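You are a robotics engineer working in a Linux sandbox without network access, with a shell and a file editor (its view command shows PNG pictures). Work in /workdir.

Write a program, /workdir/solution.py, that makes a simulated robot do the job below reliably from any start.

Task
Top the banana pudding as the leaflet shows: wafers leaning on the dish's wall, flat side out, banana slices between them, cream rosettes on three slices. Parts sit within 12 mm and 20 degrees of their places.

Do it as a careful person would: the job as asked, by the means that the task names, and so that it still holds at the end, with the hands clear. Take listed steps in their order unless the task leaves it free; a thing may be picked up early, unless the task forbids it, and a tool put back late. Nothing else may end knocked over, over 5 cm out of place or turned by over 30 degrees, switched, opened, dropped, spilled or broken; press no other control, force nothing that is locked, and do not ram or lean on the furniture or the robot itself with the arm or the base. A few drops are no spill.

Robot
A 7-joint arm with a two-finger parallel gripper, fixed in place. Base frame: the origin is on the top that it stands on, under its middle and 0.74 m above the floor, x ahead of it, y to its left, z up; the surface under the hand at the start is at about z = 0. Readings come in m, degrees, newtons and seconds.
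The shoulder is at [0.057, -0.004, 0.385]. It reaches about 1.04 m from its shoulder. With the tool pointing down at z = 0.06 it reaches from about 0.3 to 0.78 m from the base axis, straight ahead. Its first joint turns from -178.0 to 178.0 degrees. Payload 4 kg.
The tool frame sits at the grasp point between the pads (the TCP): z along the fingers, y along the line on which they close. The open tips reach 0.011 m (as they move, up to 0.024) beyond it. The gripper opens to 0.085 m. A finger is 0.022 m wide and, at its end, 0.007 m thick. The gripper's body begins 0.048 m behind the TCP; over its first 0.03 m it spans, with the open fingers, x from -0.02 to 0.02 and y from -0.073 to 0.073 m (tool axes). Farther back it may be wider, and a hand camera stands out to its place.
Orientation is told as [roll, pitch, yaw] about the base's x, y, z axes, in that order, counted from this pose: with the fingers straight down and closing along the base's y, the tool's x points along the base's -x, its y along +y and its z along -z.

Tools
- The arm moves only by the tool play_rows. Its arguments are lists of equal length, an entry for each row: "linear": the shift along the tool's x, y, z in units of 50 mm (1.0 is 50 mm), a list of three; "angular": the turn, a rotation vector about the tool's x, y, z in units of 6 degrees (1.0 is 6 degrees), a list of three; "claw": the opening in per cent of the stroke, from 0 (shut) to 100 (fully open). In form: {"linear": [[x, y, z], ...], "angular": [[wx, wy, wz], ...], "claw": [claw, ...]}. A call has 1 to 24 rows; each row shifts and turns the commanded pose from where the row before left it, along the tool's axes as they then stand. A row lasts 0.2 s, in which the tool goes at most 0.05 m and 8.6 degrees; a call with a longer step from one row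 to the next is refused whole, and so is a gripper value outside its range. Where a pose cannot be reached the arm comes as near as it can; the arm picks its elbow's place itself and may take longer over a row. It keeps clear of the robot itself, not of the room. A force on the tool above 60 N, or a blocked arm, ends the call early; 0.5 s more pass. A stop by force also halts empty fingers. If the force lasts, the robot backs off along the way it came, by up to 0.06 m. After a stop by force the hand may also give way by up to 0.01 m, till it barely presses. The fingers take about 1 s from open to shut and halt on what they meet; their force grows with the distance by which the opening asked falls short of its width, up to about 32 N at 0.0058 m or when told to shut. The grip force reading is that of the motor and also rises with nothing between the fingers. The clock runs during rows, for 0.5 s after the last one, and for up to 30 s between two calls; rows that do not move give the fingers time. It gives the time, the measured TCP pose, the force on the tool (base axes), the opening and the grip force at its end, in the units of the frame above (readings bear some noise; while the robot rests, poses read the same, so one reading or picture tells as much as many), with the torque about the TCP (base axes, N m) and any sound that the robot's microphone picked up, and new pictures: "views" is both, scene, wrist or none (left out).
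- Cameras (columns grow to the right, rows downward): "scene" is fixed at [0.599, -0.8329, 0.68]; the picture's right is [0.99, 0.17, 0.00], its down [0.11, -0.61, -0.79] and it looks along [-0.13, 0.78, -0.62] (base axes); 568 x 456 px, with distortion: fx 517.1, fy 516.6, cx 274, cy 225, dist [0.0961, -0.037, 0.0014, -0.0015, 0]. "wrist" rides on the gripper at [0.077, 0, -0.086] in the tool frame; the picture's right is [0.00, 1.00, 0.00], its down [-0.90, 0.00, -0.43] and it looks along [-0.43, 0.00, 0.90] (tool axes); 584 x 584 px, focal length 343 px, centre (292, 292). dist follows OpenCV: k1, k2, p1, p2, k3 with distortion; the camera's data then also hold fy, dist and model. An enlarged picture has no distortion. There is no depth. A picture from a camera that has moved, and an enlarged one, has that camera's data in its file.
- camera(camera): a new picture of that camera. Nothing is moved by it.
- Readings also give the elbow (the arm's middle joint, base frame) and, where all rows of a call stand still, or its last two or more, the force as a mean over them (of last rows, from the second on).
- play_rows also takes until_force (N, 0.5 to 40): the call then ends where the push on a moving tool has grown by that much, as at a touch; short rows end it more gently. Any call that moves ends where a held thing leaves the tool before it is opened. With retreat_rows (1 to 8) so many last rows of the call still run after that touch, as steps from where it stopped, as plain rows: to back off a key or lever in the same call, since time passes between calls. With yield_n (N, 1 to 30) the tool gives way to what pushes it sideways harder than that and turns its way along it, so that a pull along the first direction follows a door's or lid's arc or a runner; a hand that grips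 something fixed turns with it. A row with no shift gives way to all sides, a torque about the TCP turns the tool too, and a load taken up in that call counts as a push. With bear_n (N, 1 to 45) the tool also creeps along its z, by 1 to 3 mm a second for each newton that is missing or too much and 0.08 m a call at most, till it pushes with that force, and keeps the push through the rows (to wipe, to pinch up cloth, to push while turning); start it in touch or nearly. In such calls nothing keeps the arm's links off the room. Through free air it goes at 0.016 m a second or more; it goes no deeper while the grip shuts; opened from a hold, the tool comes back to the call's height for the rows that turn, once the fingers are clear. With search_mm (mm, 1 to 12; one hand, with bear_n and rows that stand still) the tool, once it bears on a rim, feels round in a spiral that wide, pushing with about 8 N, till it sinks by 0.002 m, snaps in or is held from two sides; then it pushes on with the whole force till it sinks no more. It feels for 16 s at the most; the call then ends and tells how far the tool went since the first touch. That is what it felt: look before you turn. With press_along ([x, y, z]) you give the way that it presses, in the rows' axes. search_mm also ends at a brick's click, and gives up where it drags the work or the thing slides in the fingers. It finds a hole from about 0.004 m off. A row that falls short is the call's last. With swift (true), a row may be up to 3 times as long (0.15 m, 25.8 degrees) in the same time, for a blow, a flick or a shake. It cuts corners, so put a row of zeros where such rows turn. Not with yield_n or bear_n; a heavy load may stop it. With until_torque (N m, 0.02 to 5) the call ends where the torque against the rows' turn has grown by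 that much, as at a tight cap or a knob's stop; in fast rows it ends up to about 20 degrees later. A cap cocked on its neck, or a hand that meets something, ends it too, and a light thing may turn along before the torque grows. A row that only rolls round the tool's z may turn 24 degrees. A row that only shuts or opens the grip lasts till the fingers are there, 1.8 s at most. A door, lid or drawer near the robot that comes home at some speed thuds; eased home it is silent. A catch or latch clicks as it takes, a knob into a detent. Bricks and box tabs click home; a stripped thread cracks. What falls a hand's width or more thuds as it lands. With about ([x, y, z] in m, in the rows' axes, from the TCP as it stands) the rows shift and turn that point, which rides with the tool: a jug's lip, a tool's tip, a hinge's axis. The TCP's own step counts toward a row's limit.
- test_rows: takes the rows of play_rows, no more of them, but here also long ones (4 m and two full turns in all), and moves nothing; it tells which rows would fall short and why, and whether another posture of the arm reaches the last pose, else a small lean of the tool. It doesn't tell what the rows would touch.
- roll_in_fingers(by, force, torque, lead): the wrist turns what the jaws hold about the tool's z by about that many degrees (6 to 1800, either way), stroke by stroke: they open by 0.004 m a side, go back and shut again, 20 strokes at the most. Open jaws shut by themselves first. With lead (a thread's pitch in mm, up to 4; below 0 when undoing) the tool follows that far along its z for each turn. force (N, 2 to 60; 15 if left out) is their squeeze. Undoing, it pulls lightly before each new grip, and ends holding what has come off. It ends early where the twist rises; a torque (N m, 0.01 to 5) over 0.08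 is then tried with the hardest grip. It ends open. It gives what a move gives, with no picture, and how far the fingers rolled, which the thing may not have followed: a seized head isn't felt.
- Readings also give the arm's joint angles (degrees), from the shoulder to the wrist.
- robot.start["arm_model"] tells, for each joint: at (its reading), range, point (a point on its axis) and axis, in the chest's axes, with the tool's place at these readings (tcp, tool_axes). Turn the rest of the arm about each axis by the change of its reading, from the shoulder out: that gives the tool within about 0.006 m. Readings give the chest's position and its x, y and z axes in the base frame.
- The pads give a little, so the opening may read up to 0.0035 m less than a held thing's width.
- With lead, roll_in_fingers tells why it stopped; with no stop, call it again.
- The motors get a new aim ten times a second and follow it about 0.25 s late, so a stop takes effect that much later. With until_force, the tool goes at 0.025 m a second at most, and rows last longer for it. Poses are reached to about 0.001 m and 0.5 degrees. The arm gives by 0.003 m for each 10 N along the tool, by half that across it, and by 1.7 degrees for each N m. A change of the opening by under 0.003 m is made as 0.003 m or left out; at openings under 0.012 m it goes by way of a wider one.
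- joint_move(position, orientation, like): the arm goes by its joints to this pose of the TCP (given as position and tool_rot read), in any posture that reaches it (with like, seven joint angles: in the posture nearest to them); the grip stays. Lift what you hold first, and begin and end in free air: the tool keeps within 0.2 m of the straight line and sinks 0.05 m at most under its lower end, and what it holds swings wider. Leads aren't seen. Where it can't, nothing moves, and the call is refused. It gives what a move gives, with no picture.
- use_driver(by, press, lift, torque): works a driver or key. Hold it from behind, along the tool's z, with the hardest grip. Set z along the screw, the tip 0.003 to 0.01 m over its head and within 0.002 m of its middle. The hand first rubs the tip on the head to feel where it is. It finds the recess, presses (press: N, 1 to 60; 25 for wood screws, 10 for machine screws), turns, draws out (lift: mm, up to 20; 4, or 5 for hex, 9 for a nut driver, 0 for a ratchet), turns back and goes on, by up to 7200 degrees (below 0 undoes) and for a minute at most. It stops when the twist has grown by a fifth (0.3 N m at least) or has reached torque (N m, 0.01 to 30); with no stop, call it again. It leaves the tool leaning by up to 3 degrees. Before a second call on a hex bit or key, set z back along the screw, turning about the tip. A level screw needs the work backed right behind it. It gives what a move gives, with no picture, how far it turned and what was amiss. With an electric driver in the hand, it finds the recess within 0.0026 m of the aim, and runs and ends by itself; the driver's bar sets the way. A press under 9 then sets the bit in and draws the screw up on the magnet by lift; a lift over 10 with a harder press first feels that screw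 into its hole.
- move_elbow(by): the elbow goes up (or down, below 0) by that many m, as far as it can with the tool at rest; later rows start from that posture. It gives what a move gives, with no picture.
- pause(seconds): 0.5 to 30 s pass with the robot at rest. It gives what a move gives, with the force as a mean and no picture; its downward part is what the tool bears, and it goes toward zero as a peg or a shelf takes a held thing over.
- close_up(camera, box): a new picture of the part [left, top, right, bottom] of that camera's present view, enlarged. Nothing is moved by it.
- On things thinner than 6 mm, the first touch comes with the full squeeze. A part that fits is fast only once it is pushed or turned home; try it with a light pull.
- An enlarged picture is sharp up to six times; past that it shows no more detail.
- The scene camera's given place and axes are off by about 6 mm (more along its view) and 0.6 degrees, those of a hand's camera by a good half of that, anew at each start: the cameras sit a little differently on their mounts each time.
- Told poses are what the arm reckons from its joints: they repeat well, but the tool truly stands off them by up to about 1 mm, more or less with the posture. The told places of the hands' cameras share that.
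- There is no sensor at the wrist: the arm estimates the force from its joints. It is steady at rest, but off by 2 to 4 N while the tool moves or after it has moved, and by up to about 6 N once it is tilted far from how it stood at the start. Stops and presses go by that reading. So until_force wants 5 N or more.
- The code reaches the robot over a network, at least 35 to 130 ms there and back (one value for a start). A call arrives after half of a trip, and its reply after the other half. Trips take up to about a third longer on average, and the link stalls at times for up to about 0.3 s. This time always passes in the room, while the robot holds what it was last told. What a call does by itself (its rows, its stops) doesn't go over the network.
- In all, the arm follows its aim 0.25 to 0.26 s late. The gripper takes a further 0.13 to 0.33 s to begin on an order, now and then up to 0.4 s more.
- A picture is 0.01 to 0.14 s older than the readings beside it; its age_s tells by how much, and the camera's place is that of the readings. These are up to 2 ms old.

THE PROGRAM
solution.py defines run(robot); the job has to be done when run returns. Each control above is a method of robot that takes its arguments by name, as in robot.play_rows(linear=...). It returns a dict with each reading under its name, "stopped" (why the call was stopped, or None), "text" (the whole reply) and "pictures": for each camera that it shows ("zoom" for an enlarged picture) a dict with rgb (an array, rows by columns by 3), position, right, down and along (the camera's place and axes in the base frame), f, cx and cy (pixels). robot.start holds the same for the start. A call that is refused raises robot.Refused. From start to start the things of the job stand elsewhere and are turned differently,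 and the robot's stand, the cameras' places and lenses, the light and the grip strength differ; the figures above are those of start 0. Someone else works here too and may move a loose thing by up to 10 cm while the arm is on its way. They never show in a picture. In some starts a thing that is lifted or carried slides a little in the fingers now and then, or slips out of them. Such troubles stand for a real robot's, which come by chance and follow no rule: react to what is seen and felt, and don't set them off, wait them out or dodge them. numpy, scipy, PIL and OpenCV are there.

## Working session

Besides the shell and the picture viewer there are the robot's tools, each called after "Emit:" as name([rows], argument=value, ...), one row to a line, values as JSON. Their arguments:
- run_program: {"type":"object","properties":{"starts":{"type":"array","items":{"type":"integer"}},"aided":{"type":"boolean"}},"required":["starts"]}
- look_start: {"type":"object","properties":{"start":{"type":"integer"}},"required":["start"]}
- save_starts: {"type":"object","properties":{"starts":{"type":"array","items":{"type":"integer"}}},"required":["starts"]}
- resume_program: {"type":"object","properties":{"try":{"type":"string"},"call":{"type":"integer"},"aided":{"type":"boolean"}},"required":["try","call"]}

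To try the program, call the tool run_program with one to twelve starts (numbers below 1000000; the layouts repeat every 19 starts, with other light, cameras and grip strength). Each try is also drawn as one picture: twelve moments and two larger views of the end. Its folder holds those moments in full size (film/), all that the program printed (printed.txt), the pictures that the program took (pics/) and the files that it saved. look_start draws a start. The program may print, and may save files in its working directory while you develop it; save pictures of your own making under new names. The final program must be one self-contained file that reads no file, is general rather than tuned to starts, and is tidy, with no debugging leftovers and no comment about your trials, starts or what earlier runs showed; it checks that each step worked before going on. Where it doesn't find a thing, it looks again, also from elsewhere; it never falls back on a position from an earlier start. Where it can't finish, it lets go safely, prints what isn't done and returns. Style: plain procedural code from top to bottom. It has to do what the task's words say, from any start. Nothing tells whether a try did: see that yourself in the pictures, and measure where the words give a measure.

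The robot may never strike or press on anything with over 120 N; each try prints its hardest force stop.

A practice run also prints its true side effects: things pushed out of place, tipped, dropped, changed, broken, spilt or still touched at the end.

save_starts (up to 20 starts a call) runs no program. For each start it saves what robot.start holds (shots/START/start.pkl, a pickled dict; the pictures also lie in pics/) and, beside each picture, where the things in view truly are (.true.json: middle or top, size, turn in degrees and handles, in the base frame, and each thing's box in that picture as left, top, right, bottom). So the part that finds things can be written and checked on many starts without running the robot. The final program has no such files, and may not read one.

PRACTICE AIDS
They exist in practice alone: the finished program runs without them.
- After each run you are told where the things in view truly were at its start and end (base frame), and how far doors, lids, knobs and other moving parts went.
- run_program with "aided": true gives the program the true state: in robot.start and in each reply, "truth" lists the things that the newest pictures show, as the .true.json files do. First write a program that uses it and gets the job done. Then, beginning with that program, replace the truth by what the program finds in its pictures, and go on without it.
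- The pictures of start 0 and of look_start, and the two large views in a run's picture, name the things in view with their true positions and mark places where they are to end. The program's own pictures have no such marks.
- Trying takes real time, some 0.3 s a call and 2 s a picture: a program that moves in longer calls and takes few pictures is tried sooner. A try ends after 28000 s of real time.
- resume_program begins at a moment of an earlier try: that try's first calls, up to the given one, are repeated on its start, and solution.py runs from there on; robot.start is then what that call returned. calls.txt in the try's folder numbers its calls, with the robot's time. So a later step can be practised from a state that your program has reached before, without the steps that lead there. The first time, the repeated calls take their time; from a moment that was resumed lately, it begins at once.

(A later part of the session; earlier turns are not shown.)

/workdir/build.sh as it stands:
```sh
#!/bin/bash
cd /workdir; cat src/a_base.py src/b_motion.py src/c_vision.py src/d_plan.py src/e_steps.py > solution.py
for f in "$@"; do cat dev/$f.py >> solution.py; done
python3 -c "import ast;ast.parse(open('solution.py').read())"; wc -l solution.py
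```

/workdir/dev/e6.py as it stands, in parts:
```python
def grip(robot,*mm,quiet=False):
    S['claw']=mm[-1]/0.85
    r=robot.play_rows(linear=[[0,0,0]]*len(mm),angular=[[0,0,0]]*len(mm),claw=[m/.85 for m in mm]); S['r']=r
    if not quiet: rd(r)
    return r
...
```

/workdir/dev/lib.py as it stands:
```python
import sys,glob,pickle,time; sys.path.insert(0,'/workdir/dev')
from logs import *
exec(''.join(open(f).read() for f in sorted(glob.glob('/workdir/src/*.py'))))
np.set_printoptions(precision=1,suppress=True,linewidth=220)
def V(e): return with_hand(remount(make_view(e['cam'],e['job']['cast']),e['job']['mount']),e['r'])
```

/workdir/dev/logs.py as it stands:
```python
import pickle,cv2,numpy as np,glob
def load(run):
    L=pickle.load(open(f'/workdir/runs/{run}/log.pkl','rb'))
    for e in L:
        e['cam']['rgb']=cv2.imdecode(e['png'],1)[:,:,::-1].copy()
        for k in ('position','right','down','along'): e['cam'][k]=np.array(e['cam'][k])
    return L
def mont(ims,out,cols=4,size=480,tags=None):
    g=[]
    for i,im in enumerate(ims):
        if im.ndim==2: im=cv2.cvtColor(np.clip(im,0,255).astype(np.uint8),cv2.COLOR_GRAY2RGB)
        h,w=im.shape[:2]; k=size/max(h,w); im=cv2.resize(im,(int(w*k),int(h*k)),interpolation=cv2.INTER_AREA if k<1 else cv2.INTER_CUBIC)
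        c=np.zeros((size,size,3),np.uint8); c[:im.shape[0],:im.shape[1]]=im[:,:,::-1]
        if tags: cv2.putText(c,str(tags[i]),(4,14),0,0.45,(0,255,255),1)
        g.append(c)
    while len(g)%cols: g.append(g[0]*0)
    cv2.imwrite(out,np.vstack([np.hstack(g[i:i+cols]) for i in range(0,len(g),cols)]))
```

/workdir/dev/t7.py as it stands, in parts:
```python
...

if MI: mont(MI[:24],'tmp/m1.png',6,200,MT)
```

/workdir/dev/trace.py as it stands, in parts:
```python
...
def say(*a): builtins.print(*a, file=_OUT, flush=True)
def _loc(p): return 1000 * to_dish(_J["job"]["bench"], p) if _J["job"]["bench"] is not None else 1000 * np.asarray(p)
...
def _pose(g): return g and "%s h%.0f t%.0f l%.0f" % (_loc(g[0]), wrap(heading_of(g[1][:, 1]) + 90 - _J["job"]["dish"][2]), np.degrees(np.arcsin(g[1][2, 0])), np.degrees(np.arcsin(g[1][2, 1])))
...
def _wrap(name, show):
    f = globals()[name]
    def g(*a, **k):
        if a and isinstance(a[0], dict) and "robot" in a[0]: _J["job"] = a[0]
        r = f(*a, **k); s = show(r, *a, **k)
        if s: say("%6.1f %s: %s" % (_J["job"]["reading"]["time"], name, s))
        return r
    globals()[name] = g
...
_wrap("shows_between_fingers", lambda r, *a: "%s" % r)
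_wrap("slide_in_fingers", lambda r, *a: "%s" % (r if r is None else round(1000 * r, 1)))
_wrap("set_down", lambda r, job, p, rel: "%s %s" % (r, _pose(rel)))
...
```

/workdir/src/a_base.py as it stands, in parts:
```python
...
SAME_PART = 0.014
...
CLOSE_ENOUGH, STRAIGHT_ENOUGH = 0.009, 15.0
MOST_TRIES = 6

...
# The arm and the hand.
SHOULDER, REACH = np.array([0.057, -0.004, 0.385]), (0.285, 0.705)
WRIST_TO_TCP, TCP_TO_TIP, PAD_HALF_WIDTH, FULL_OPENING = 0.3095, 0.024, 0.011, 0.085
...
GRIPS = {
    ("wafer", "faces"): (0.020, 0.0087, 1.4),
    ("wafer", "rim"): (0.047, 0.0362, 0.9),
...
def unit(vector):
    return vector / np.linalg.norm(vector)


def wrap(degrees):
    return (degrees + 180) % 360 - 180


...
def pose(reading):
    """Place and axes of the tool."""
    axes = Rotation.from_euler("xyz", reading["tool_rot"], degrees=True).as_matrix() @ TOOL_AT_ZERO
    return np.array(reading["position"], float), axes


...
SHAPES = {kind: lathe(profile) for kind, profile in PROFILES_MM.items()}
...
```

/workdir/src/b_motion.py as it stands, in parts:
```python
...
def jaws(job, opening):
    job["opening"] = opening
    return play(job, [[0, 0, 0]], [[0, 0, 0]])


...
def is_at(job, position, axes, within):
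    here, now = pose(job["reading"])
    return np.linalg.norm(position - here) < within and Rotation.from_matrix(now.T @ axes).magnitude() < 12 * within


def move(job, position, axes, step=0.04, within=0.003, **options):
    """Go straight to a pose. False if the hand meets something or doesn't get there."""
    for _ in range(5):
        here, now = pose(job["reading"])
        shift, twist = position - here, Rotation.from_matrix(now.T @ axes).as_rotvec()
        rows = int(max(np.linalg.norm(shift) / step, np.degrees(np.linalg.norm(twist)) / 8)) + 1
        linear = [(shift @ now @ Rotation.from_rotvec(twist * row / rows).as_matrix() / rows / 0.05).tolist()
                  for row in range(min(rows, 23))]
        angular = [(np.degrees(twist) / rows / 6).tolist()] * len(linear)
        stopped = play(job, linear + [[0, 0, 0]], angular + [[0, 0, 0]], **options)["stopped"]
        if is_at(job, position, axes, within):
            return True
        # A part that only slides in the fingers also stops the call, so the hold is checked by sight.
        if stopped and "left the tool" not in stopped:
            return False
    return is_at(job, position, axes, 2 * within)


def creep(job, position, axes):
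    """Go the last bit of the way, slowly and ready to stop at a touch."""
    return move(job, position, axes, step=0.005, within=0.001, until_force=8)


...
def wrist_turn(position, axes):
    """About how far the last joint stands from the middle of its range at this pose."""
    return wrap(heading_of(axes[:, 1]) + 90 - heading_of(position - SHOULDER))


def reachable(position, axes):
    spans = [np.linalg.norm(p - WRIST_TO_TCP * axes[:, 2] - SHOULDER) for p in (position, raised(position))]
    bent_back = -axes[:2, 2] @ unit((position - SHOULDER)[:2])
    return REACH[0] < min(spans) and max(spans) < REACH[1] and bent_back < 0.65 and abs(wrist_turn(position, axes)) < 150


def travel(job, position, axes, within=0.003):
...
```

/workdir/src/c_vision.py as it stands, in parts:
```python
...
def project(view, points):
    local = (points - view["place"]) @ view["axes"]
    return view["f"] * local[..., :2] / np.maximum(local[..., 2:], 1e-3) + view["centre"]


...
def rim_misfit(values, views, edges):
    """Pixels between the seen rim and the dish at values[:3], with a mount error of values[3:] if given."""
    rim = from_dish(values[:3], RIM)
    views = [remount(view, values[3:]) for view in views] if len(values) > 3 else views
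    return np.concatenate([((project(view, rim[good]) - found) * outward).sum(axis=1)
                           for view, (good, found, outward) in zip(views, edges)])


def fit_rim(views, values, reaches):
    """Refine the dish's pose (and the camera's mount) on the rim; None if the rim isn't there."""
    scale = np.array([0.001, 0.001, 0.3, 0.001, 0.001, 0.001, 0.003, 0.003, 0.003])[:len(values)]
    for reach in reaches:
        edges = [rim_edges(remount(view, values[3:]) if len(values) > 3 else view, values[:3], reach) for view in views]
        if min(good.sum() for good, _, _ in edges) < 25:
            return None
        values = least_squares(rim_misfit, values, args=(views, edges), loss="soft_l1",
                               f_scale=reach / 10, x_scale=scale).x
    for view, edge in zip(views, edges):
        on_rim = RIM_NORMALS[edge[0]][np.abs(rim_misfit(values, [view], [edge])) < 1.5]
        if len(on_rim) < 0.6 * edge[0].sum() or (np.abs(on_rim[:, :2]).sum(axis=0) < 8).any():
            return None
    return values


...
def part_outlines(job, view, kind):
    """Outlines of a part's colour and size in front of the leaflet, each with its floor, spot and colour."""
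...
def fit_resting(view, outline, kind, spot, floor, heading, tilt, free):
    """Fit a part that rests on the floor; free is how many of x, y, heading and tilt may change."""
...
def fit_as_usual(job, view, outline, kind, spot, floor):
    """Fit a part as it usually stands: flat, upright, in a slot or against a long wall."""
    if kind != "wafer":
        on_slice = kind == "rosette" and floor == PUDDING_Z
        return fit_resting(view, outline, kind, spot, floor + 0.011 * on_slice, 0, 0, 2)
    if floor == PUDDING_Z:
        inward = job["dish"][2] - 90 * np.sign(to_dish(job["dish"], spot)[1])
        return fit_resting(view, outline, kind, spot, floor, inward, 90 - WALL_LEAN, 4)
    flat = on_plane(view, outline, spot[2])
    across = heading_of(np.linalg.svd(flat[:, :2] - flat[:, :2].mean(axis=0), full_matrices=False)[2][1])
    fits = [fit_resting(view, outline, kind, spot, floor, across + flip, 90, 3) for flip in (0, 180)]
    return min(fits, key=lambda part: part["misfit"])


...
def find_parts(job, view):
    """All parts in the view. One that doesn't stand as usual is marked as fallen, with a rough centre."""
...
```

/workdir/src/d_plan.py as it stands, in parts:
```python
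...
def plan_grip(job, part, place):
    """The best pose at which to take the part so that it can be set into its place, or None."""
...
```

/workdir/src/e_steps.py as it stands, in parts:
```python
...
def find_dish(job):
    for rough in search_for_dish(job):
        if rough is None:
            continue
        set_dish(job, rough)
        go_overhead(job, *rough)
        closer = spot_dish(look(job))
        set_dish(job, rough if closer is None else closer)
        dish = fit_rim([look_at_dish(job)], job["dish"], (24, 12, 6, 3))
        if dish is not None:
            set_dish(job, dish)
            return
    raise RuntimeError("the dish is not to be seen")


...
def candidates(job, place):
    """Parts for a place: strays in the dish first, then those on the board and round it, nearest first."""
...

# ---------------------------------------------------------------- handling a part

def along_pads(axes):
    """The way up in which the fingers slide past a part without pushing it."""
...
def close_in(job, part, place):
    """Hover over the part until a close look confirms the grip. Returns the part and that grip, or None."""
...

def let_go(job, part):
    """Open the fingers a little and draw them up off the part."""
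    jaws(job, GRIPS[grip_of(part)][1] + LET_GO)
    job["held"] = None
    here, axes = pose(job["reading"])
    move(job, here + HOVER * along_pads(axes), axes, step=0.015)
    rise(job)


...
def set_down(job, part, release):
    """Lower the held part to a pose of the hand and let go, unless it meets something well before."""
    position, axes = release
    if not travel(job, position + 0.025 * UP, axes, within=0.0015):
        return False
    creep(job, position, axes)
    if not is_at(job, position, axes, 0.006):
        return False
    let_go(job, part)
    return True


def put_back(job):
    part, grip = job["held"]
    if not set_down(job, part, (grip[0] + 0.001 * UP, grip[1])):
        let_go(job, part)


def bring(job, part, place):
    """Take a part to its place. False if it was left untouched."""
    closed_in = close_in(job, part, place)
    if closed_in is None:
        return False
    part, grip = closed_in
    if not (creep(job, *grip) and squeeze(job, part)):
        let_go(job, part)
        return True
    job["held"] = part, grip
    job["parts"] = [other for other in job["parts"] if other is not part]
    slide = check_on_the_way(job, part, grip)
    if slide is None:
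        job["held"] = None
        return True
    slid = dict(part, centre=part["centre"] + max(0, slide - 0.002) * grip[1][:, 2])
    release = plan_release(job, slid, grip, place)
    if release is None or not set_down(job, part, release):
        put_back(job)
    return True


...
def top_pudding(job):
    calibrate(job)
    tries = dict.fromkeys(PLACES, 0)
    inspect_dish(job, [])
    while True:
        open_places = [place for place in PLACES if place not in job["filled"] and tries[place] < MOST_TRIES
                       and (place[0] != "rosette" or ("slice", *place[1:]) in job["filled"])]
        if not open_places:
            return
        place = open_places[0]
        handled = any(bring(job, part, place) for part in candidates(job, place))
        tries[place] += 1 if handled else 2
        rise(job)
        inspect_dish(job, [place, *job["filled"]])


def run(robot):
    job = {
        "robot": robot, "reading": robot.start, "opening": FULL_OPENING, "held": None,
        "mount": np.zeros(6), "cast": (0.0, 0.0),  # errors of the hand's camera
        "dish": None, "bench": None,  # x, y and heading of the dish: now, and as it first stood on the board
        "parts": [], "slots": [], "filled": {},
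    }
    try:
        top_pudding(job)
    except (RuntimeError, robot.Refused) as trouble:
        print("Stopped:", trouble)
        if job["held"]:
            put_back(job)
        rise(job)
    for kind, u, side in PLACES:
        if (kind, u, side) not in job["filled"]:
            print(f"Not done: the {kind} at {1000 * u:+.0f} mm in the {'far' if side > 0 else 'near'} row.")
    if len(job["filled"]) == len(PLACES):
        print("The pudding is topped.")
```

```bash
cd /workdir; python3 - <<'E'
s=open('src/c_vision.py').read()
s=s.replace("[np.abs(rim_misfit(values, [view], [edge])) < 1.5]","[np.abs(rim_misfit(values, [view], [edge])) < reaches[-1] / 2]")
s=s.replace('''    fits = [fit_resting(view, outline, kind, spot, floor, across + flip, 90, 3) for flip in (0, 180)]
''','''    # A slot holds its wafer square to the board, which is known better than the outline shows it.
    askew = wrap(4 * (across - job["bench"][2])) / 4
    across, free = (across - askew, 2) if abs(askew) < 15 else (across, 3)
    fits = [fit_resting(view, outline, kind, spot, floor, across + flip, 90, free) for flip in (0, 180)]
''')
open('src/c_vision.py','w').write(s)
s=open('src/a_base.py').read()
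s=s.replace('(0.020, 0.0087, 1.4)','(0.020, 0.00855, 1.5)').replace("MOST_TRIES = 6","MOST_TRIES, MOST_TRIES_AT_ONE_SPOT = 8, 4")
open('src/a_base.py','w').write(s)
s=open('src/b_motion.py').read()
s=s.replace('''def creep(job, position, axes):
    """Go the last bit of the way, slowly and ready to stop at a touch."""
    return move(job, position, axes, step=0.005, within=0.001, until_force=8)
''','''def creep(job, position, axes, within):
    """Go the last bit of the way, slowly and ready to stop at a touch."""
    return move(job, position, axes, step=0.005, within=within, until_force=8)
''')
s=s.replace("Rotation.from_matrix(now.T @ axes).magnitude() < 12 * within","Rotation.from_matrix(now.T @ axes).magnitude() < 0.005 + 8 * within")
s=s.replace("return is_at(job, position, axes, 2 * within)","return is_at(job, position, axes, within + 0.002)")
s=s.replace('''    bent_back = -axes[:2, 2] @ unit((position - SHOULDER)[:2])
    return REACH[0] < min(spans) and max(spans) < REACH[1] and bent_back < 0.65 and abs(wrist_turn(position, axes)) < 150
''','''    bent_back = -axes[:2, 2] @ unit((position - SHOULDER)[:2])
    return (REACH[0] < min(spans) and max(spans) < REACH[1] and np.linalg.norm(position[:2]) > OWN_STAND
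            and bent_back < 0.65 and abs(wrist_turn(position, axes)) < 150)
''')
open('src/b_motion.py','w').write(s)
s=open('src/a_base.py').read()
s=s.replace("SHOULDER, REACH = np.array([0.057, -0.004, 0.385]), (0.285, 0.705)","SHOULDER, REACH, OWN_STAND = np.array([0.057, -0.004, 0.385]), (0.285, 0.705), 0.24")
open('src/a_base.py','w').write(s)
s=open('src/e_steps.py').read()
s=s.replace('job["dish"], (24, 12, 6, 3))','job["dish"], (24, 14))')
s=s.replace("    creep(job, position, axes)\n","    creep(job, position, axes, 0.001)\n").replace("creep(job, *grip) and","creep(job, *grip, 0.0005) and")
s=s.replace('''    """Take a part to its place. False if it was left untouched."""
    closed_in = close_in(job, part, place)
    if closed_in is None:
        return False
''','''    """Take a part to its place, or as far as that goes well."""
    closed_in = close_in(job, part, place)
    if closed_in is None:
        return
''').replace('''        let_go(job, part)
        return True
    job["held"] = part, grip''','''        let_go(job, part)
        return
    job["held"] = part, grip''').replace('''        job["held"] = None
        return True
''','''        job["held"] = None
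        return
''').replace('''        put_back(job)
    return True
''','''        put_back(job)
''')
s=s.replace('''        handled = any(bring(job, part, place) for part in candidates(job, place))
        tries[place] += 1 if handled else 2
''','''        part = choose_part(job, place)
        tries[place] += 1 if part else MOST_TRIES // 2
        if part:
            job["tried"].append(part["centre"])
            bring(job, part, place)
''')
s=s.replace('''

# ---------------------------------------------------------------- handling a part''','''

def choose_part(job, place):
    for part in candidates(job, place):
        tried = sum(np.linalg.norm(part["centre"] - centre) < SAME_PART for centre in job["tried"])
        if tried < MOST_TRIES_AT_ONE_SPOT and plan_grip(job, part, place):
            return part
    return None


# ---------------------------------------------------------------- handling a part''')
s=s.replace('"parts": [], "slots": [], "filled": {},','"parts": [], "slots": [], "filled": {}, "tried": [],')
open('src/e_steps.py','w').write(s)
s=open('dev/trace.py').read()
s=s.replace('''_wrap("slide_in_fingers", lambda r, *a: "%s" % (r if r is None else round(1000 * r, 1)))''','''def _slide(job, part, grip):
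    p, R = pose(job["reading"]); T = [t for t in _J.get("truth") or [] if part["kind"] in t["name"] and np.linalg.norm(t["centre"] - p) < 0.06]
    return "(%.0f,%.0f)" % tuple((1000 * ((T[0]["centre"] - p) @ R - (part["centre"] - grip[0]) @ grip[1]))[[0, 2]]) if T else ""
_wrap("slide_in_fingers", lambda r, job, v, part, grip: "%s%s" % (r if r is None else round(1000 * r, 1), _slide(job, part, grip)))''')
open('dev/trace.py','w').write(s)
E
cat > dev/drop.py <<'E'


# ======== injected drops
_move = move; _D = dict(rng=None, n=0, last=None, when=None)
def move(job, position, axes, *a, **k):
    if _D["rng"] is None: _D["rng"] = np.random.default_rng(int(abs(job["robot"].start["pictures"]["wrist"]["rgb"].astype(float).sum())) % 100000)
    rng = _D["rng"]
    if job["held"] is not None:
        if _D["last"] is not job["held"]:
            _D["last"] = job["held"]; _D["step"] = 0
            _D["when"] = rng.choice([0, 0, 0, 1, 1, 2, 3]) if rng.random() < DROP_RATE[job["held"][0]["kind"]] and _D["n"] < DROP_MOST else None
        if _D["when"] == _D["step"]:
            here, now = pose(job["reading"]); f = rng.uniform(0.2, 0.9); _D["n"] += 1
            _move(job, here + f * (position - here), now @ Rotation.from_rotvec(f * Rotation.from_matrix(now.T @ axes).as_rotvec()).as_matrix())
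            o = job["opening"]; jaws(job, o + 0.004); jaws(job, o + 0.004); jaws(job, o + 0.012); jaws(job, o)
            r = job["robot"].camera(camera="scene"); kind = job["held"][0]["kind"]
            say("       HARNESS drop %s at %s" % (kind, _pose(pose(job["reading"]))))
            _D["report"] = kind
        _D["step"] += 1
    return _move(job, position, axes, *a, **k)
_choose = choose_part
def choose_part(job, place):
    if _D.get("report"):
        T = {tuple(t["centre"]): t for e in _LOG[-3:] for t in e["truth"] or []}
        T.update({tuple(t["centre"]): t for t in job["robot"].camera(camera="scene").get("truth") or []})
        odd = [t for t in T.values() if t["name"].split()[-1] in SHAPES and not any(np.linalg.norm(t["centre"] - p["centre"]) < 0.006 for p in list(job["filled"].values()) + _D.get("parts", []))]
        say("       HARNESS now", [(t["name"].split()[-1], np.round(_loc(t["centre"])).tolist(), t.get("tilt")) for t in odd if t["name"].split()[-1] == _D["report"]]); _D["report"] = None
    r = _choose(job, place); _D["parts"] = [p for p in job["parts"] if p is not r]
    return r
DROP_RATE = dict(wafer=0.35, slice=0.35, rosette=0.5); DROP_MOST = 7
E
./build.sh trace drop
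```

```text
1023 solution.py
```

Emit:
run_program(starts=[53,55,64,66], aided=true)

```text
start 53: the program ran to its end; ended at 1458 s after 1205 calls; force stops 0; side effects: none; picture: runs/022_start53/film.png
truly, at the start (base frame, m): large wafer middle [0.336, 0.194, 0.034], turned -45.0 degrees; thick banana slice middle [0.609, -0.272, 0.022], turned 50.0 degrees; large wafer middle [0.389, 0.141, 0.034], turned -45.0 degrees; thick banana slice middle [0.64, -0.322, 0.022], turned 10.0 degrees; large wafer middle [0.442, 0.088, 0.034], turned -45.0 degrees; thick banana slice middle [0.689, -0.371, 0.022], turned 65.0 degrees; large wafer middle [0.265, 0.124, 0.034], turned -45.0 degrees; thick banana slice middle [0.643, -0.219, 0.022], turned 120.0 degrees; large wafer middle [0.318, 0.071, 0.034], turned -45.0 degrees; thick banana slice middle [0.698, -0.257, 0.022], turned 147.0 degrees; large wafer middle [0.371, 0.018, 0.034], turned -45.0 degrees; thick banana slice middle [0.742, -0.318, 0.022], turned -130.0 degrees; frozen cream rosette middle [0.734, -0.148, 0.028], turned -168.0 degrees; frozen cream rosette middle [0.76, -0.202, 0.028], turned -45.0 degrees; frozen cream rosette middle [0.824, -0.24, 0.028], turned -103.0 degrees; pudding dish middle [0.534, -0.074, 0.041], turned -45.0 degrees
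truly, at the end (base frame, m): large wafer middle [0.544, 0.006, 0.064], turned -45.0 degrees; thick banana slice middle [0.519, -0.09, 0.052], turned 95.0 degrees; large wafer middle [0.579, -0.028, 0.065], turned -45.0 degrees; thick banana slice middle [0.587, -0.096, 0.052], turned 52.0 degrees; large wafer middle [0.615, -0.064, 0.065], turned -45.0 degrees; thick banana slice middle [0.553, -0.127, 0.052], turned 14.0 degrees; large wafer middle [0.4, 0.068, 0.021], turned -41.0 degrees; thick banana slice middle [0.515, -0.024, 0.052], turned 169.0 degrees; large wafer middle [0.488, -0.12, 0.065], turned -49.0 degrees; thick banana slice middle [0.482, -0.054, 0.052], turned -168.0 degrees; large wafer middle [0.523, -0.155, 0.065], turned -45.0 degrees; thick banana slice middle [0.549, -0.058, 0.052], turned -85.0 degrees; frozen cream rosette middle [0.564, -0.084, 0.055], turned -15.0 degrees; frozen cream rosette middle [0.516, -0.024, 0.069], turned -45.0 degrees; frozen cream rosette middle [0.519, -0.09, 0.069], turned -116.0 degrees; pudding dish middle [0.534, -0.074, 0.041], turned -45.0 degrees
Not done: the wafer at -50 mm in the near row.
Not done: the rosette at +50 mm in the far row.

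start 55: the program ran to its end; ended at 1586 s after 1181 calls; force stops 0; side effects: none; picture: runs/022_start55/film.png
truly, at the start (base frame, m): large wafer middle [0.371, 0.159, 0.034], turned -45.0 degrees; thick banana slice middle [0.626, -0.308, 0.022], turned -45.0 degrees; large wafer middle [0.424, 0.106, 0.034], turned -45.0 degrees; thick banana slice middle [0.675, -0.357, 0.022], turned 10.0 degrees; large wafer middle [0.477, 0.053, 0.034], turned -45.0 degrees; thick banana slice middle [0.74, -0.401, 0.022], turned -8.0 degrees; large wafer middle [0.301, 0.088, 0.034], turned -45.0 degrees; thick banana slice middle [0.679, -0.255, 0.022], turned 120.0 degrees; large wafer middle [0.354, 0.035, 0.034], turned -45.0 degrees; thick banana slice middle [0.712, -0.313, 0.022], turned -51.0 degrees; large wafer middle [0.407, -0.018, 0.034], turned -45.0 degrees; thick banana slice middle [0.778, -0.354, 0.022], turned -130.0 degrees; frozen cream rosette middle [0.746, -0.187, 0.028], turned -45.0 degrees; frozen cream rosette middle [0.795, -0.237, 0.028], turned -45.0 degrees; frozen cream rosette middle [0.845, -0.286, 0.028], turned -45.0 degrees
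truly, at the end (base frame, m): large wafer middle [0.554, -0.056, 0.051], turned -36.0 degrees; thick banana slice middle [0.555, -0.125, 0.052], turned -5.0 degrees; large wafer middle [0.615, -0.064, 0.065], turned -45.0 degrees; thick banana slice middle [0.523, -0.054, 0.055], turned -20.0 degrees; large wafer middle [0.652, -0.101, 0.065], turned -45.0 degrees; thick banana slice middle [0.619, -0.128, 0.052], turned 42.0 degrees; large wafer middle [0.581, -0.087, 0.051], turned -49.0 degrees; thick banana slice middle [0.552, -0.067, 0.06], turned 107.0 degrees; large wafer middle [0.569, -0.038, 0.068], turned 134.0 degrees; thick banana slice middle [0.518, -0.089, 0.052], turned -6.0 degrees; large wafer middle [0.576, -0.032, 0.062], turned 135.0 degrees; thick banana slice middle [0.585, -0.116, 0.055], turned -159.0 degrees; frozen cream rosette middle [0.551, -0.066, 0.078], turned -49.0 degrees; frozen cream rosette middle [0.641, -0.148, 0.056], turned -147.0 degrees; frozen cream rosette middle [0.556, -0.123, 0.069], turned -50.0 degrees; pudding dish middle [0.569, -0.11, 0.041], turned -45.0 degrees
Not done: the wafer at -50 mm in the far row.
Not done: the wafer at +50 mm in the near row.
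Not done: the wafer at +0 mm in the near row.
Not done: the wafer at -50 mm in the near row.
Not done: the slice at -50 mm in the far row.
Not done: the slice at +0 mm in the far row.
Not done: the slice at +50 mm in the near row.
Not done: the rosette at -50 mm in the far row.
Not done: the rosette at +50 mm in the far row.

start 64: the program ran to its end; ended at 1490 s after 1155 calls; force stops 0; side effects: pd wafer1 broken; picture: runs/022_start64/film.png
truly, at the start (base frame, m): large wafer middle [0.15, 0.325, 0.034], turned 0.0 degrees; thick banana slice middle [0.66, 0.175, 0.022], turned 0.0 degrees; large wafer middle [0.225, 0.325, 0.034], turned 0.0 degrees; thick banana slice middle [0.73, 0.175, 0.022], turned 55.0 degrees; large wafer middle [0.3, 0.325, 0.034], turned 0.0 degrees; thick banana slice middle [0.8, 0.175, 0.022], turned 110.0 degrees; large wafer middle [0.15, 0.225, 0.034], turned 0.0 degrees; thick banana slice middle [0.66, 0.25, 0.022], turned 165.0 degrees; large wafer middle [0.225, 0.225, 0.034], turned 0.0 degrees; thick banana slice middle [0.73, 0.25, 0.022], turned -140.0 degrees; large wafer middle [0.3, 0.225, 0.034], turned 0.0 degrees; thick banana slice middle [0.8, 0.25, 0.022], turned -85.0 degrees; frozen cream rosette middle [0.66, 0.345, 0.028], turned 0.0 degrees; frozen cream rosette middle [0.717, 0.344, 0.028], turned 63.0 degrees; frozen cream rosette middle [0.814, 0.348, 0.028], turned 101.0 degrees; pudding dish middle [0.48, 0.275, 0.041], turned 0.0 degrees
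truly, at the end (base frame, m): large wafer middle [0.48, 0.339, 0.064], turned 0.0 degrees; thick banana slice middle [0.481, 0.297, 0.052], turned -45.0 degrees; large wafer middle [0.446, 0.281, 0.05], turned -16.0 degrees; thick banana slice middle [0.481, 0.252, 0.052], turned 99.0 degrees; large wafer middle [0.53, 0.339, 0.065], turned 0.0 degrees; thick banana slice middle [0.53, 0.298, 0.052], turned 64.0 degrees; large wafer middle [0.151, 0.258, 0.021], turned 0.0 degrees; thick banana slice middle [0.415, 0.294, 0.052], turned 61.0 degrees; large wafer middle [0.409, 0.338, 0.064], turned -136.0 degrees; thick banana slice middle [0.431, 0.251, 0.052], turned 179.0 degrees; large wafer middle [0.439, 0.32, 0.051], turned 151.0 degrees; thick banana slice middle [0.362, 0.273, 0.022], turned -89.0 degrees; frozen cream rosette middle [0.482, 0.251, 0.069], turned 0.0 degrees; frozen cream rosette middle [0.53, 0.297, 0.069], turned 73.0 degrees; frozen cream rosette middle [0.814, 0.348, 0.028], turned 101.0 degrees; pudding dish middle [0.48, 0.275, 0.041], turned 0.0 degrees
Not done: the wafer at -50 mm in the far row.
Not done: the wafer at +50 mm in the near row.
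Not done: the wafer at +0 mm in the near row.
Not done: the wafer at -50 mm in the near row.
Not done: the slice at -50 mm in the far row.
Not done: the slice at +50 mm in the near row.
Not done: the rosette at -50 mm in the far row.

start 66: the program ran to its end; ended at 1355 s after 1127 calls; force stops 0; side effects: none; picture: runs/022_start66/film.png
truly, at the start (base frame, m): large wafer middle [0.05, 0.375, 0.034], turned 0.0 degrees; thick banana slice middle [0.56, 0.225, 0.022], turned 0.0 degrees; large wafer middle [0.125, 0.375, 0.034], turned 0.0 degrees; thick banana slice middle [0.63, 0.225, 0.022], turned 55.0 degrees; large wafer middle [0.2, 0.375, 0.034], turned 0.0 degrees; thick banana slice middle [0.7, 0.225, 0.022], turned 110.0 degrees; large wafer middle [0.05, 0.275, 0.034], turned 0.0 degrees; thick banana slice middle [0.548, 0.302, 0.022], turned 33.0 degrees; large wafer middle [0.125, 0.275, 0.034], turned 0.0 degrees; thick banana slice middle [0.63, 0.3, 0.022], turned -140.0 degrees; large wafer middle [0.2, 0.275, 0.034], turned 0.0 degrees; thick banana slice middle [0.7, 0.3, 0.022], turned -85.0 degrees; frozen cream rosette middle [0.546, 0.396, 0.028], turned -3.0 degrees; frozen cream rosette middle [0.63, 0.395, 0.028], turned 0.0 degrees; frozen cream rosette middle [0.7, 0.395, 0.028], turned 0.0 degrees; pudding dish middle [0.38, 0.325, 0.041], turned 0.0 degrees
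truly, at the end (base frame, m): 
Not done: the wafer at +0 mm in the near row.
Not done: the wafer at -50 mm in the near row.
Not done: the slice at +50 mm in the near row.
Not done: the rosette at +50 mm in the far row.
```

```bash
cd /workdir; grep -h -E "HARNESS|STOP|FAILED|Error" runs/022_*/out.txt | cut -c1-200
```

```text
       HARNESS drop wafer at [-180.6   49.9   84.3] h0 t0 l-0
       HARNESS now [('wafer', [-180.0, 49.0, 34.0], 90)]
 305.7 play: STOP None F[-1.7 -0.3 -0.4] [-193.4  -18.4  144.9] h-0 t-7 l-0 ['heard: thud']
       HARNESS drop wafer at [-193.4  -18.4  144.8] h-0 t-7 l-0
       HARNESS now [('wafer', [-195.0, 6.0, 21.0], 180)]
 670.6 play: STOP None F[-0.8 -1.5 -1.1] [146.8 -71.4 144.8] h-0 t-0 l0 ['heard: thud']
       HARNESS drop slice at [146.7 -71.5 144.7] h-0 t-0 l0
       HARNESS now []
       HARNESS drop rosette at [245.   70.8  75. ] h-0 t10 l-0
       HARNESS now [('rosette', [248.0, 72.0, 28.0], 0)]
       HARNESS drop rosette at [  0.8 -20.9 132.7] h-0 t-0 l-0
       HARNESS now [('rosette', [29.0, 15.0, 56.0], 140)]
1017.2 squeeze: FAILED
1123.5 squeeze: FAILED
1229.2 squeeze: FAILED
1335.6 squeeze: FAILED
       HARNESS drop wafer at [-50.2  80.2 141. ] h-0 t0 l27
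       HARNESS now [('wafer', [-50.0, 55.0, 61.0], 37)]
 237.2 play: STOP stopped in row 5: the force on the tool changed by as much as was aske F[-0.7 -0.8  2.4] [-49.9  78.6 104.5] h180 t-0 l-27 []
 237.2 move: FAILED to [-50.3  79.2  93.6] h-180 t-0 l-27 at [-49.9  78.6 104.5] h180 t-0 l-27 [-8.7, 71.8, -41.1, 59.7, 51.2, 89.2, 102.2]
 238.3 play: STOP stopped in row 3: the held thing left the tool; the commanded pose is  F[ 0.8 -0.7 -0.4] [-50.7  78.9 138.2] h180 t-0 l-27 []
       HARNESS drop wafer at [-28.   -0.  145.3] h25 t0 l0
 298.9 play: STOP stopped in row 6: the force on the tool changed by as much as was aske F[-0.3 -0.2 -0.6] [-49.5  80.7 101.5] h180 t0 l-27 []
 298.9 move: FAILED to [-50.2  79.3  93.6] h-180 t0 l-27 at [-49.5  80.7 101.5] h180 t0 l-27 [-9.2, 72.6, -42.7, 59.3, 52.3, 89.6, 101.7]
       HARNESS now [('wafer', [-49.0, 27.0, 51.0], 0), ('wafer', [-23.0, 20.0, 54.0], 160), ('wafer', [-52.0, 50.0, 69.0], 33), ('wafer', [-51.0, 59.0, 62.0], 44)]
 614.9 play: STOP stopped in row 4: the force on the tool changed by as much as was aske F[ 1.8 -0.2  2.8] [-48.7  22.2  92.1] h0 t0 l-0 []
 614.9 move: FAILED to [-50.2  21.6  74.8] h0 t0 l0 at [-48.7  22.2  92.1] h0 t0 l-0 [-27.8, 55.0, -34.4, 96.1, 42.9, 42.5, -72.9]
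       HARNESS drop slice at [ 83.5 -24.8 144.6] h0 t6 l-0
       HARNESS now [('slice', [-46.0, 19.0, 61.0], 12), ('slice', [11.0, -10.0, 52.0], 0)]
 744.9 play: STOP stopped in row 6: the force on the tool changed by as much as was aske F[0.6 0.5 3.6] [-1.3 23.7 82.1] h-45 t20 l0 []
 744.9 move: FAILED to [-2.2 23.6 76.1] h-45 t20 l0 at [-1.3 23.7 82.1] h-45 t20 l0 [-6.0, 55.7, -12.7, 89.4, 45.1, 45.9, -126.4]
       HARNESS drop slice at [317.6 -22.8 102. ] h-0 t20 l-0
       HARNESS now [('slice', [-45.0, 18.0, 61.0], 12), ('slice', [321.0, -24.0, 22.0], 0)]
 870.4 play: STOP stopped in row 6: the force on the tool changed by as much as was aske F[1.6 0.7 3.3] [-2.2 23.7 81.9] h-45 t20 l0 []
 870.4 move: FAILED to [-2.4 23.8 76.1] h-45 t20 l0 at [-2.2 23.7 81.9] h-45 t20 l0 [-6.7, 55.9, -13.8, 89.1, 45.6, 46.6, -126.3]
 956.2 play: STOP stopped in row 9: the force on the tool changed by as much as was aske F[ 0.3 -0.1  2.7] [ 8.5 14.8 79. ] h-90 t0 l0 []
 956.2 move: FAILED to [ 8.5 13.8 71.3] h-90 t0 l0 at [ 8.5 14.8 79. ] h-90 t0 l0 [-19.6, 55.2, -14.4, 86.7, 18.5, 40.5, -137.9]
 980.7 play: STOP stopped in row 10: the force on the tool changed by as much as was ask F[ 0.2 -0.6  3.6] [10.  13.  78.6] h-90 t0 l0 []
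 980.7 move: FAILED to [10.4 12.8 71.3] h-90 t0 l0 at [10.  13.  78.6] h-90 t0 l0 [-19.9, 55.2, -14.2, 86.6, 18.0, 40.6, -137.0]
1005.5 play: STOP stopped in row 10: the force on the tool changed by as much as was ask F[0.6 0.7 3.6] [11.4 13.2 78.4] h-90 t-0 l0 []
1005.5 move: FAILED to [11.5 12.5 71.3] h-90 t0 l0 at [11.4 13.2 78.4] h-90 t-0 l0 [-20.2, 55.4, -14.5, 86.2, 18.1, 40.9, -137.5]
1030.1 play: STOP stopped in row 10: the force on the tool changed by as much as was ask F[ 0.4 -1.2  4. ] [11.1 12.7 78.2] h-90 t-0 l0 []
1030.1 move: FAILED to [12.4 11.5 71.3] h-90 t0 l0 at [11.1 12.7 78.2] h-90 t-0 l0 [-20.6, 55.3, -14.7, 86.7, 18.0, 40.2, -136.4]
       HARNESS drop slice at [-80.4   9.3 145. ] h-15 t3 l1
1083.3 play: STOP stopped in row 2: the force on the tool changed by as much as was aske F[ 1.8 -0.1  2.8] [-2.9 25.2 78.8] h-45 t10 l0 []
1083.3 move: FAILED to [-3.1 24.8 76.8] h-45 t10 l0 at [-2.9 25.2 78.8] h-45 t10 l0 [-12.6, 54.9, -14.6, 88.9, 34.1, 41.8, -112.9]
       HARNESS now [('slice', [-73.0, 7.0, 55.0], 14), ('slice', [-44.0, 19.0, 61.0], 12), ('slice', [15.0, 6.0, 55.0], 15)]
1411.3 play: STOP None F[ 0.5 -0.6  1.1] [144.6  50.9 145.1] h-0 t14 l-0 ['heard: thud']
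       HARNESS drop rosette at [144.5  51.  144.9] h-0 t14 l-0
       HARNESS now [('rosette', [-44.0, 17.0, 78.0], 12), ('rosette', [121.0, 29.0, 28.0], 0)]
       HARNESS drop rosette at [ 67.6  23.  144.9] h0 t-8 l-0
       HARNESS now [('rosette', [-44.0, 17.0, 78.0], 12), ('rosette', [77.0, 23.0, 56.0], 143)]
       HARNESS drop wafer at [-40.7  52.5 144.7] h0 t0 l18
       HARNESS now [('wafer', [-42.0, 22.0, 51.0], 180)]
       HARNESS drop wafer at [-36.7  58.3 145.3] h138 t-8 l-21
       HARNESS now [('wafer', [-43.0, 14.0, 51.0], 179), ('wafer', [-40.0, 43.0, 55.0], 155)]
       HARNESS drop wafer at [-319.   -50.9   91.8] h0 t-20 l0
       HARNESS now [('wafer', [-43.0, 13.0, 51.0], 180), ('wafer', [-329.0, -17.0, 21.0], 180), ('wafer', [-48.0, 66.0, 68.0], 60), ('wafer', [-40.0, 41.0, 55.0], 149)]
 707.0 play: STOP stopped in row 6: the force on the tool changed by as much as was aske F[-1.  -0.1  1.2] [-49.2  21.3  83.3] h-0 t0 l-0 []
 707.0 move: FAILED to [-49.8  21.5  73.8] h-0 t0 l0 at [-49.2  21.3  83.3] h-0 t0 l-0 [18.1, 54.2, -32.6, 100.1, 43.8, 39.1, -75.2]
       HARNESS drop slice at [-82.4  -3.  144.2] h-0 t0 l0
       HARNESS now [('slice', [-64.0, -5.0, 56.0], 161)]
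 787.8 play: STOP stopped in row 10: the force on the tool changed by as much as was ask F[-2.4 -1.8  2.8] [-64.2  -3.2  75.7] h-0 t0 l-0 []
 787.8 move: FAILED to [-63.9  -5.3  71.3] h0 t0 l0 at [-64.2  -3.2  75.7] h-0 t0 l-0 [17.9, 52.4, -29.6, 106.1, 45.2, 33.5, -77.0]
 830.6 play: STOP stopped in row 2: the force on the tool changed by as much as was aske F[-2.4 -0.6  0.5] [-64.3  -3.7  73.3] h-0 t0 l-0 []
 830.6 move: FAILED to [-66.2  -4.1  71.3] h0 t0 l0 at [-64.3  -3.7  73.3] h-0 t0 l-0 [17.6, 52.8, -30.1, 106.3, 46.7, 33.4, -78.3]
 876.2 play: STOP stopped in row 6: the force on the tool changed by as much as was aske F[-2.3  0.9  1.1] [-48.4  22.7  78.7] h-0 t0 l-0 []
 876.2 move: FAILED to [-50.   21.8  73.8] h-0 t0 l0 at [-48.4  22.7  78.7] h-0 t0 l-0 [18.5, 54.7, -32.2, 99.9, 43.9, 38.6, -75.5]
       HARNESS drop slice at [245.7 -24.8  63.5] h0 t10 l0
       HARNESS now [('slice', [-54.0, 21.0, 58.0], 170), ('slice', [251.0, -24.0, 22.0], 0)]
 990.7 play: STOP stopped in row 7: the force on the tool changed by as much as was aske F[-1.2  0.2  2.8] [-53.  -20.2  78.4] h-40 t10 l0 []
 990.7 move: FAILED to [-53.1 -19.5  75.3] h-40 t10 l0 at [-53.  -20.2  78.4] h-40 t10 l0 [33.6, 48.3, -11.7, 108.1, 40.6, 29.4, -118.2]
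1013.8 play: STOP stopped in row 10: the force on the tool changed by as much as was ask F[-2.7  0.7  2.8] [-61.6  22.6  77.1] h-30 t0 l-0 []
1013.8 move: FAILED to [-62.6  21.6  71.3] h-30 t0 l0 at [-61.6  22.6  77.1] h-30 t0 l-0 [24.5, 51.6, -23.2, 102.5, 34.6, 32.8, -99.5]
1038.7 play: STOP stopped in row 10: the force on the tool changed by as much as was ask F[-2.1  0.1  2.1] [-61.8  22.2  77.2] h-30 t0 l-0 []
1038.7 move: FAILED to [-62.9  21.6  71.3] h-30 t0 l0 at [-61.8  22.2  77.2] h-30 t0 l-0 [24.5, 51.6, -23.1, 102.6, 34.5, 32.6, -99.3]
1061.8 play: STOP stopped in row 9: the force on the tool changed by as much as was aske F[-1.8 -1.4  2.2] [-62.5  22.2  76.9] h-30 t0 l-1 []
1061.8 move: FAILED to [-63.5  21.1  71.3] h-30 t0 l0 at [-62.5  22.2  76.9] h-30 t0 l-1 [24.8, 51.4, -22.9, 103.1, 35.4, 32.1, -100.7]
1095.3 play: STOP stopped in row 9: the force on the tool changed by as much as was aske F[-3.  -1.1  2.7] [-63.4  21.7  76.9] h-30 t0 l-0 []
1095.3 move: FAILED to [-63.8  21.3  71.3] h-30 t0 l0 at [-63.4  21.7  76.9] h-30 t0 l-0 [24.1, 51.8, -24.2, 102.8, 36.3, 33.0, -101.1]
1137.7 play: STOP None F[-0.8 -0.3  1.5] [217.  -19.8 145. ] h0 t16 l0 ['heard: thud']
       HARNESS drop slice at [217.  -19.8 145. ] h0 t16 l0
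       HARNESS now [('slice', [217.0, -18.0, 22.0], 0)]
1199.5 play: STOP None F[-1.3 -0.9  0.8] [-120.     0.2  144.3] h0 t-0 l-0 ['heard: thud']
       HARNESS drop slice at [-120.     0.2  144.3] h0 t-0 l-0
       HARNESS now [('slice', [-118.0, -2.0, 22.0], 0)]
       HARNESS drop wafer at [-179.2   50.    98.7] h0 t0 l-0
       HARNESS now [('wafer', [-180.0, 54.0, 35.0], 64)]
       HARNESS drop wafer at [-335.1  -50.5  119.4] h0 t10 l0
       HARNESS now [('wafer', [-332.0, -18.0, 21.0], 180)]
       HARNESS drop slice at [ 179.4 -101.3   66.2] h0 t0 l-0
       HARNESS now [('slice', [180.0, -99.0, 22.0], 0)]
       HARNESS drop slice at [-15.3 -19.3 144.9] h39 t0 l-0
 715.9 play: STOP stopped in row 7: the force on the tool changed by as much as was aske F[ 0.5 -2.   1.5] [  0.  -21.9  79.4] h45 t0 l-0 []
 715.9 move: FAILED to [ -0.1 -21.8  73.8] h45 t0 l0 at [  0.  -21.9  79.4] h45 t0 l-0 [12.8, 59.5, -48.7, 106.9, 63.6, 46.0, -52.0]
       HARNESS now [('slice', [-16.0, -19.0, 51.0], 0)]
       HARNESS drop slice at [-95.2  -4.5 144.6] h9 t-0 l-0
       HARNESS now [('slice', [-66.0, -4.0, 57.0], 152)]
       HARNESS drop rosette at [166.1  70.3  86.4] h0 t0 l-0
       HARNESS now [('rosette', [166.0, 70.0, 28.0], 0)]
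       HARNESS drop rosette at [-67.7  15.1 144. ] h-0 t0 l0
       HARNESS now [('rosette', [-69.0, 49.0, 55.0], 122)]
1160.3 move: FAILED to [ -0.6   0.  210. ] h-60 t0 l0 at [ -2.5  -4.3 210.7] h-16 t0 l-0 [84.9, 89.7, 118.2, 103.8, 97.2, -117.0, -175.5]
1165.1 move: FAILED to [-310.9   -0.   217.9] h0 t10 l0 at [-148.9   -2.5  214.8] h-8 t4 l-0 [108.5, 90.3, 123.9, 120.9, 107.7, -114.4, -171.6]
1169.0 move: FAILED to [-345.    -0.1  204.3] h0 t20 l0 at [-148.9   -2.5  214.8] h-8 t4 l-0 [108.5, 90.3, 123.9, 120.9, 107.7, -114.4, -171.6]
1172.9 move: FAILED to [-274.9   -0.   225.4] h0 t0 l0 at [-148.9   -2.5  214.8] h-8 t4 l-0 [108.5, 90.3, 123.9, 120.9, 107.7, -114.4, -171.6]
1176.8 move: FAILED to [-376.3   -0.1  184.9] h0 t30 l0 at [-148.9   -2.5  214.8] h-8 t4 l-0 [108.5, 90.3, 123.9, 120.9, 107.7, -114.4, -171.6]
1180.7 move: FAILED to [-238.2    0.   226.6] h0 t-10 l0 at [-169.9   -2.8  217.2] h-6 t1 l-0 [109.0, 89.9, 124.5, 121.5, 109.2, -117.6, -168.8]
1184.6 move: FAILED to [-403.7   -0.1  160.4] h0 t40 l0 at [-169.9   -2.8  217.2] h-6 t1 l-0 [109.0, 89.9, 124.5, 121.5, 109.2, -117.6, -168.8]
1197.2 move: FAILED to [-60.9  80.  217.9] h0 t10 l0 at [-61.5  72.8 218.2] h1 t10 l-0 [98.7, 95.8, 127.1, 104.2, 92.2, -117.4, -175.2]
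1201.1 move: FAILED to [-95.   79.9 204.3] h0 t20 l0 at [-69.9  71.7 213.6] h1 t12 l-0 [100.6, 98.0, 128.8, 106.5, 91.8, -117.3, -175.5]
1215.6 move: FAILED to [-460.9   -0.   217.9] h0 t10 l0 at [-158.7  -74.7  216.8] h0 t10 l0 [108.7, 91.6, 133.2, 135.1, 116.4, -111.8, -147.9]
1219.5 move: FAILED to [-495.    -0.1  204.3] h0 t20 l0 at [-158.7  -74.7  216.8] h0 t10 l0 [108.7, 91.6, 133.2, 135.1, 116.4, -111.8, -147.9]
1223.6 move: FAILED to [-424.9   -0.   225.4] h0 t0 l0 at [-158.7  -74.7  216.8] h0 t10 l0 [108.7, 91.6, 133.2, 135.1, 116.4, -111.8, -147.9]
1227.5 move: FAILED to [-526.3   -0.1  184.9] h0 t30 l0 at [-158.7  -74.7  216.8] h0 t10 l0 [108.7, 91.6, 133.2, 135.1, 116.4, -111.8, -147.9]
1231.4 move: FAILED to [-388.2    0.   226.6] h0 t-10 l0 at [-158.7  -74.7  216.8] h0 t10 l0 [108.7, 91.6, 133.2, 135.1, 116.4, -111.8, -147.9]
1235.3 move: FAILED to [-553.7   -0.1  160.4] h0 t40 l0 at [-158.7  -74.7  216.8] h0 t10 l0 [108.7, 91.6, 133.2, 135.1, 116.4, -111.8, -147.9]
1239.3 move: FAILED to [-351.8    0.   221.3] h0 t-20 l0 at [-182.8  -65.4  217.5] h0 t6 l0 [109.0, 92.9, 134.6, 133.6, 118.4, -117.5, -148.6]
1245.8 move: FAILED to [339.1  -0.  217.9] h0 t10 l0 at [285.2  -9.1 217.8] h1 t10 l-0 [55.3, 80.0, 100.5, 58.1, 91.9, -94.4, -175.5]
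1259.2 move: FAILED to [ -0.4  -0.1 210. ] h-60 t0 l0 at [ -1.3  -3.7 209.8] h-16 t-0 l-0 [84.5, 89.7, 118.0, 103.0, 97.1, -117.5, -175.3]
1263.9 move: FAILED to [-310.9    0.1  217.9] h0 t10 l0 at [-149.1   -2.1  213. ] h-8 t5 l-1 [108.7, 90.9, 124.3, 121.5, 107.2, -114.5, -171.5]
1267.8 move: FAILED to [-345.     0.1  204.3] h0 t20 l0 at [-149.1   -2.1  213. ] h-8 t5 l-1 [108.7, 90.9, 124.3, 121.5, 107.2, -114.5, -171.5]
1271.8 move: FAILED to [-274.9    0.   225.4] h0 t0 l0 at [-149.1   -2.1  213. ] h-8 t5 l-1 [108.7, 90.9, 124.3, 121.5, 107.2, -114.5, -171.5]
1275.8 move: FAILED to [-376.3    0.1  184.9] h0 t30 l0 at [-149.1   -2.1  213. ] h-8 t5 l-1 [108.7, 90.9, 124.3, 121.5, 107.2, -114.5, -171.5]
1279.7 move: FAILED to [-238.2   -0.   226.6] h0 t-10 l0 at [-169.1   -1.5  216.5] h-7 t2 l-0 [109.1, 90.4, 124.8, 121.3, 108.8, -117.8, -169.8]
1283.6 move: FAILED to [-403.7    0.2  160.4] h0 t40 l0 at [-169.1   -1.5  216.5] h-7 t2 l-0 [109.1, 90.4, 124.8, 121.3, 108.8, -117.8, -169.8]
1296.3 move: FAILED to [-60.9  80.1 217.9] h0 t10 l0 at [-61.2  70.8 218.2] h0 t10 l0 [98.8, 95.8, 127.1, 104.3, 92.6, -117.2, -175.4]
1300.2 move: FAILED to [-95.   80.1 204.3] h0 t20 l0 at [-70.3  70.4 214.7] h1 t12 l0 [100.6, 97.8, 128.9, 106.4, 92.2, -117.3, -175.5]
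1314.9 move: FAILED to [-460.9    0.1  217.9] h0 t10 l0 at [-158.6  -74.4  219. ] h-0 t10 l-0 [108.5, 91.3, 133.5, 135.1, 116.6, -111.9, -147.8]
1318.8 move: FAILED to [-495.     0.1  204.3] h0 t20 l0 at [-158.6  -74.4  219. ] h-0 t10 l-0 [108.5, 91.3, 133.5, 135.1, 116.6, -111.9, -147.8]
1322.7 move: FAILED to [-424.9    0.   225.4] h0 t0 l0 at [-158.6  -74.4  219. ] h-0 t10 l-0 [108.5, 91.3, 133.5, 135.1, 116.6, -111.9, -147.8]
1326.7 move: FAILED to [-526.3    0.1  184.9] h0 t30 l0 at [-158.6  -74.4  219. ] h-0 t10 l-0 [108.5, 91.3, 133.5, 135.1, 116.6, -111.9, -147.8]
1330.7 move: FAILED to [-388.2   -0.   226.6] h0 t-10 l0 at [-158.6  -74.4  219. ] h-0 t10 l-0 [108.5, 91.3, 133.5, 135.1, 116.6, -111.9, -147.8]
1334.6 move: FAILED to [-553.7    0.2  160.4] h0 t40 l0 at [-158.6  -74.4  219. ] h-0 t10 l-0 [108.5, 91.3, 133.5, 135.1, 116.6, -111.9, -147.8]
1338.5 move: FAILED to [-351.8   -0.1  221.3] h0 t-20 l0 at [-183.8  -65.2  219.3] h-0 t6 l-0 [109.1, 92.6, 135.0, 133.8, 118.7, -117.6, -148.7]
1354.5 move: FAILED to [ -0.4  -0.1 210. ] h-60 t0 l0 at [ -0.8  -5.2 210.8] h-16 t-0 l-1 [84.4, 89.4, 118.0, 103.8, 97.0, -117.2, -175.0]
```

```bash
cd /workdir; python3 - <<'E'
import sys; sys.path.insert(0,'dev')
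from lib import *
ims=[];tags=[]
for r,k in (('016_start0',-1),('017_start41',-1),('017_start47',-1),('017_start50',-1),('022_start53',-1),('022_start55',-1),('022_start64',-1),('022_start66',None)):
    L=load(r); S=[e for e in L if 'inspect' in e['tag']]
    e=S[-1] if r<'02' else S[-3] if k else [e for e in S if 1100<float(e['tag'].split()[0])][0]
    v=V(e); job=dict(e['job']); im=v['rgb'].astype(np.uint8).copy(); im=cv2.resize(im,None,fx=2,fy=2,interpolation=cv2.INTER_CUBIC)
    for kind,col in (('rosette',(255,0,255)),('wafer',(0,255,0))):
      for o,f,s,c in part_outlines(job,v,kind):
        if c==kind: cv2.polylines(im,[2*o],True,col,1)
    for p in find_parts(job,v):
        x,y=2*project(v,p['centre']); cv2.putText(im,'%s%.1f'%(p['kind'][0],p['misfit']),(int(x)-20,int(y)),0,0.6,(0,0,255),2)
    ims.append(im[150:730,300:880]); tags.append(r)
mont(ims,'tmp/m1.png',4,440,tags)
E
```

```text
(no output)
```

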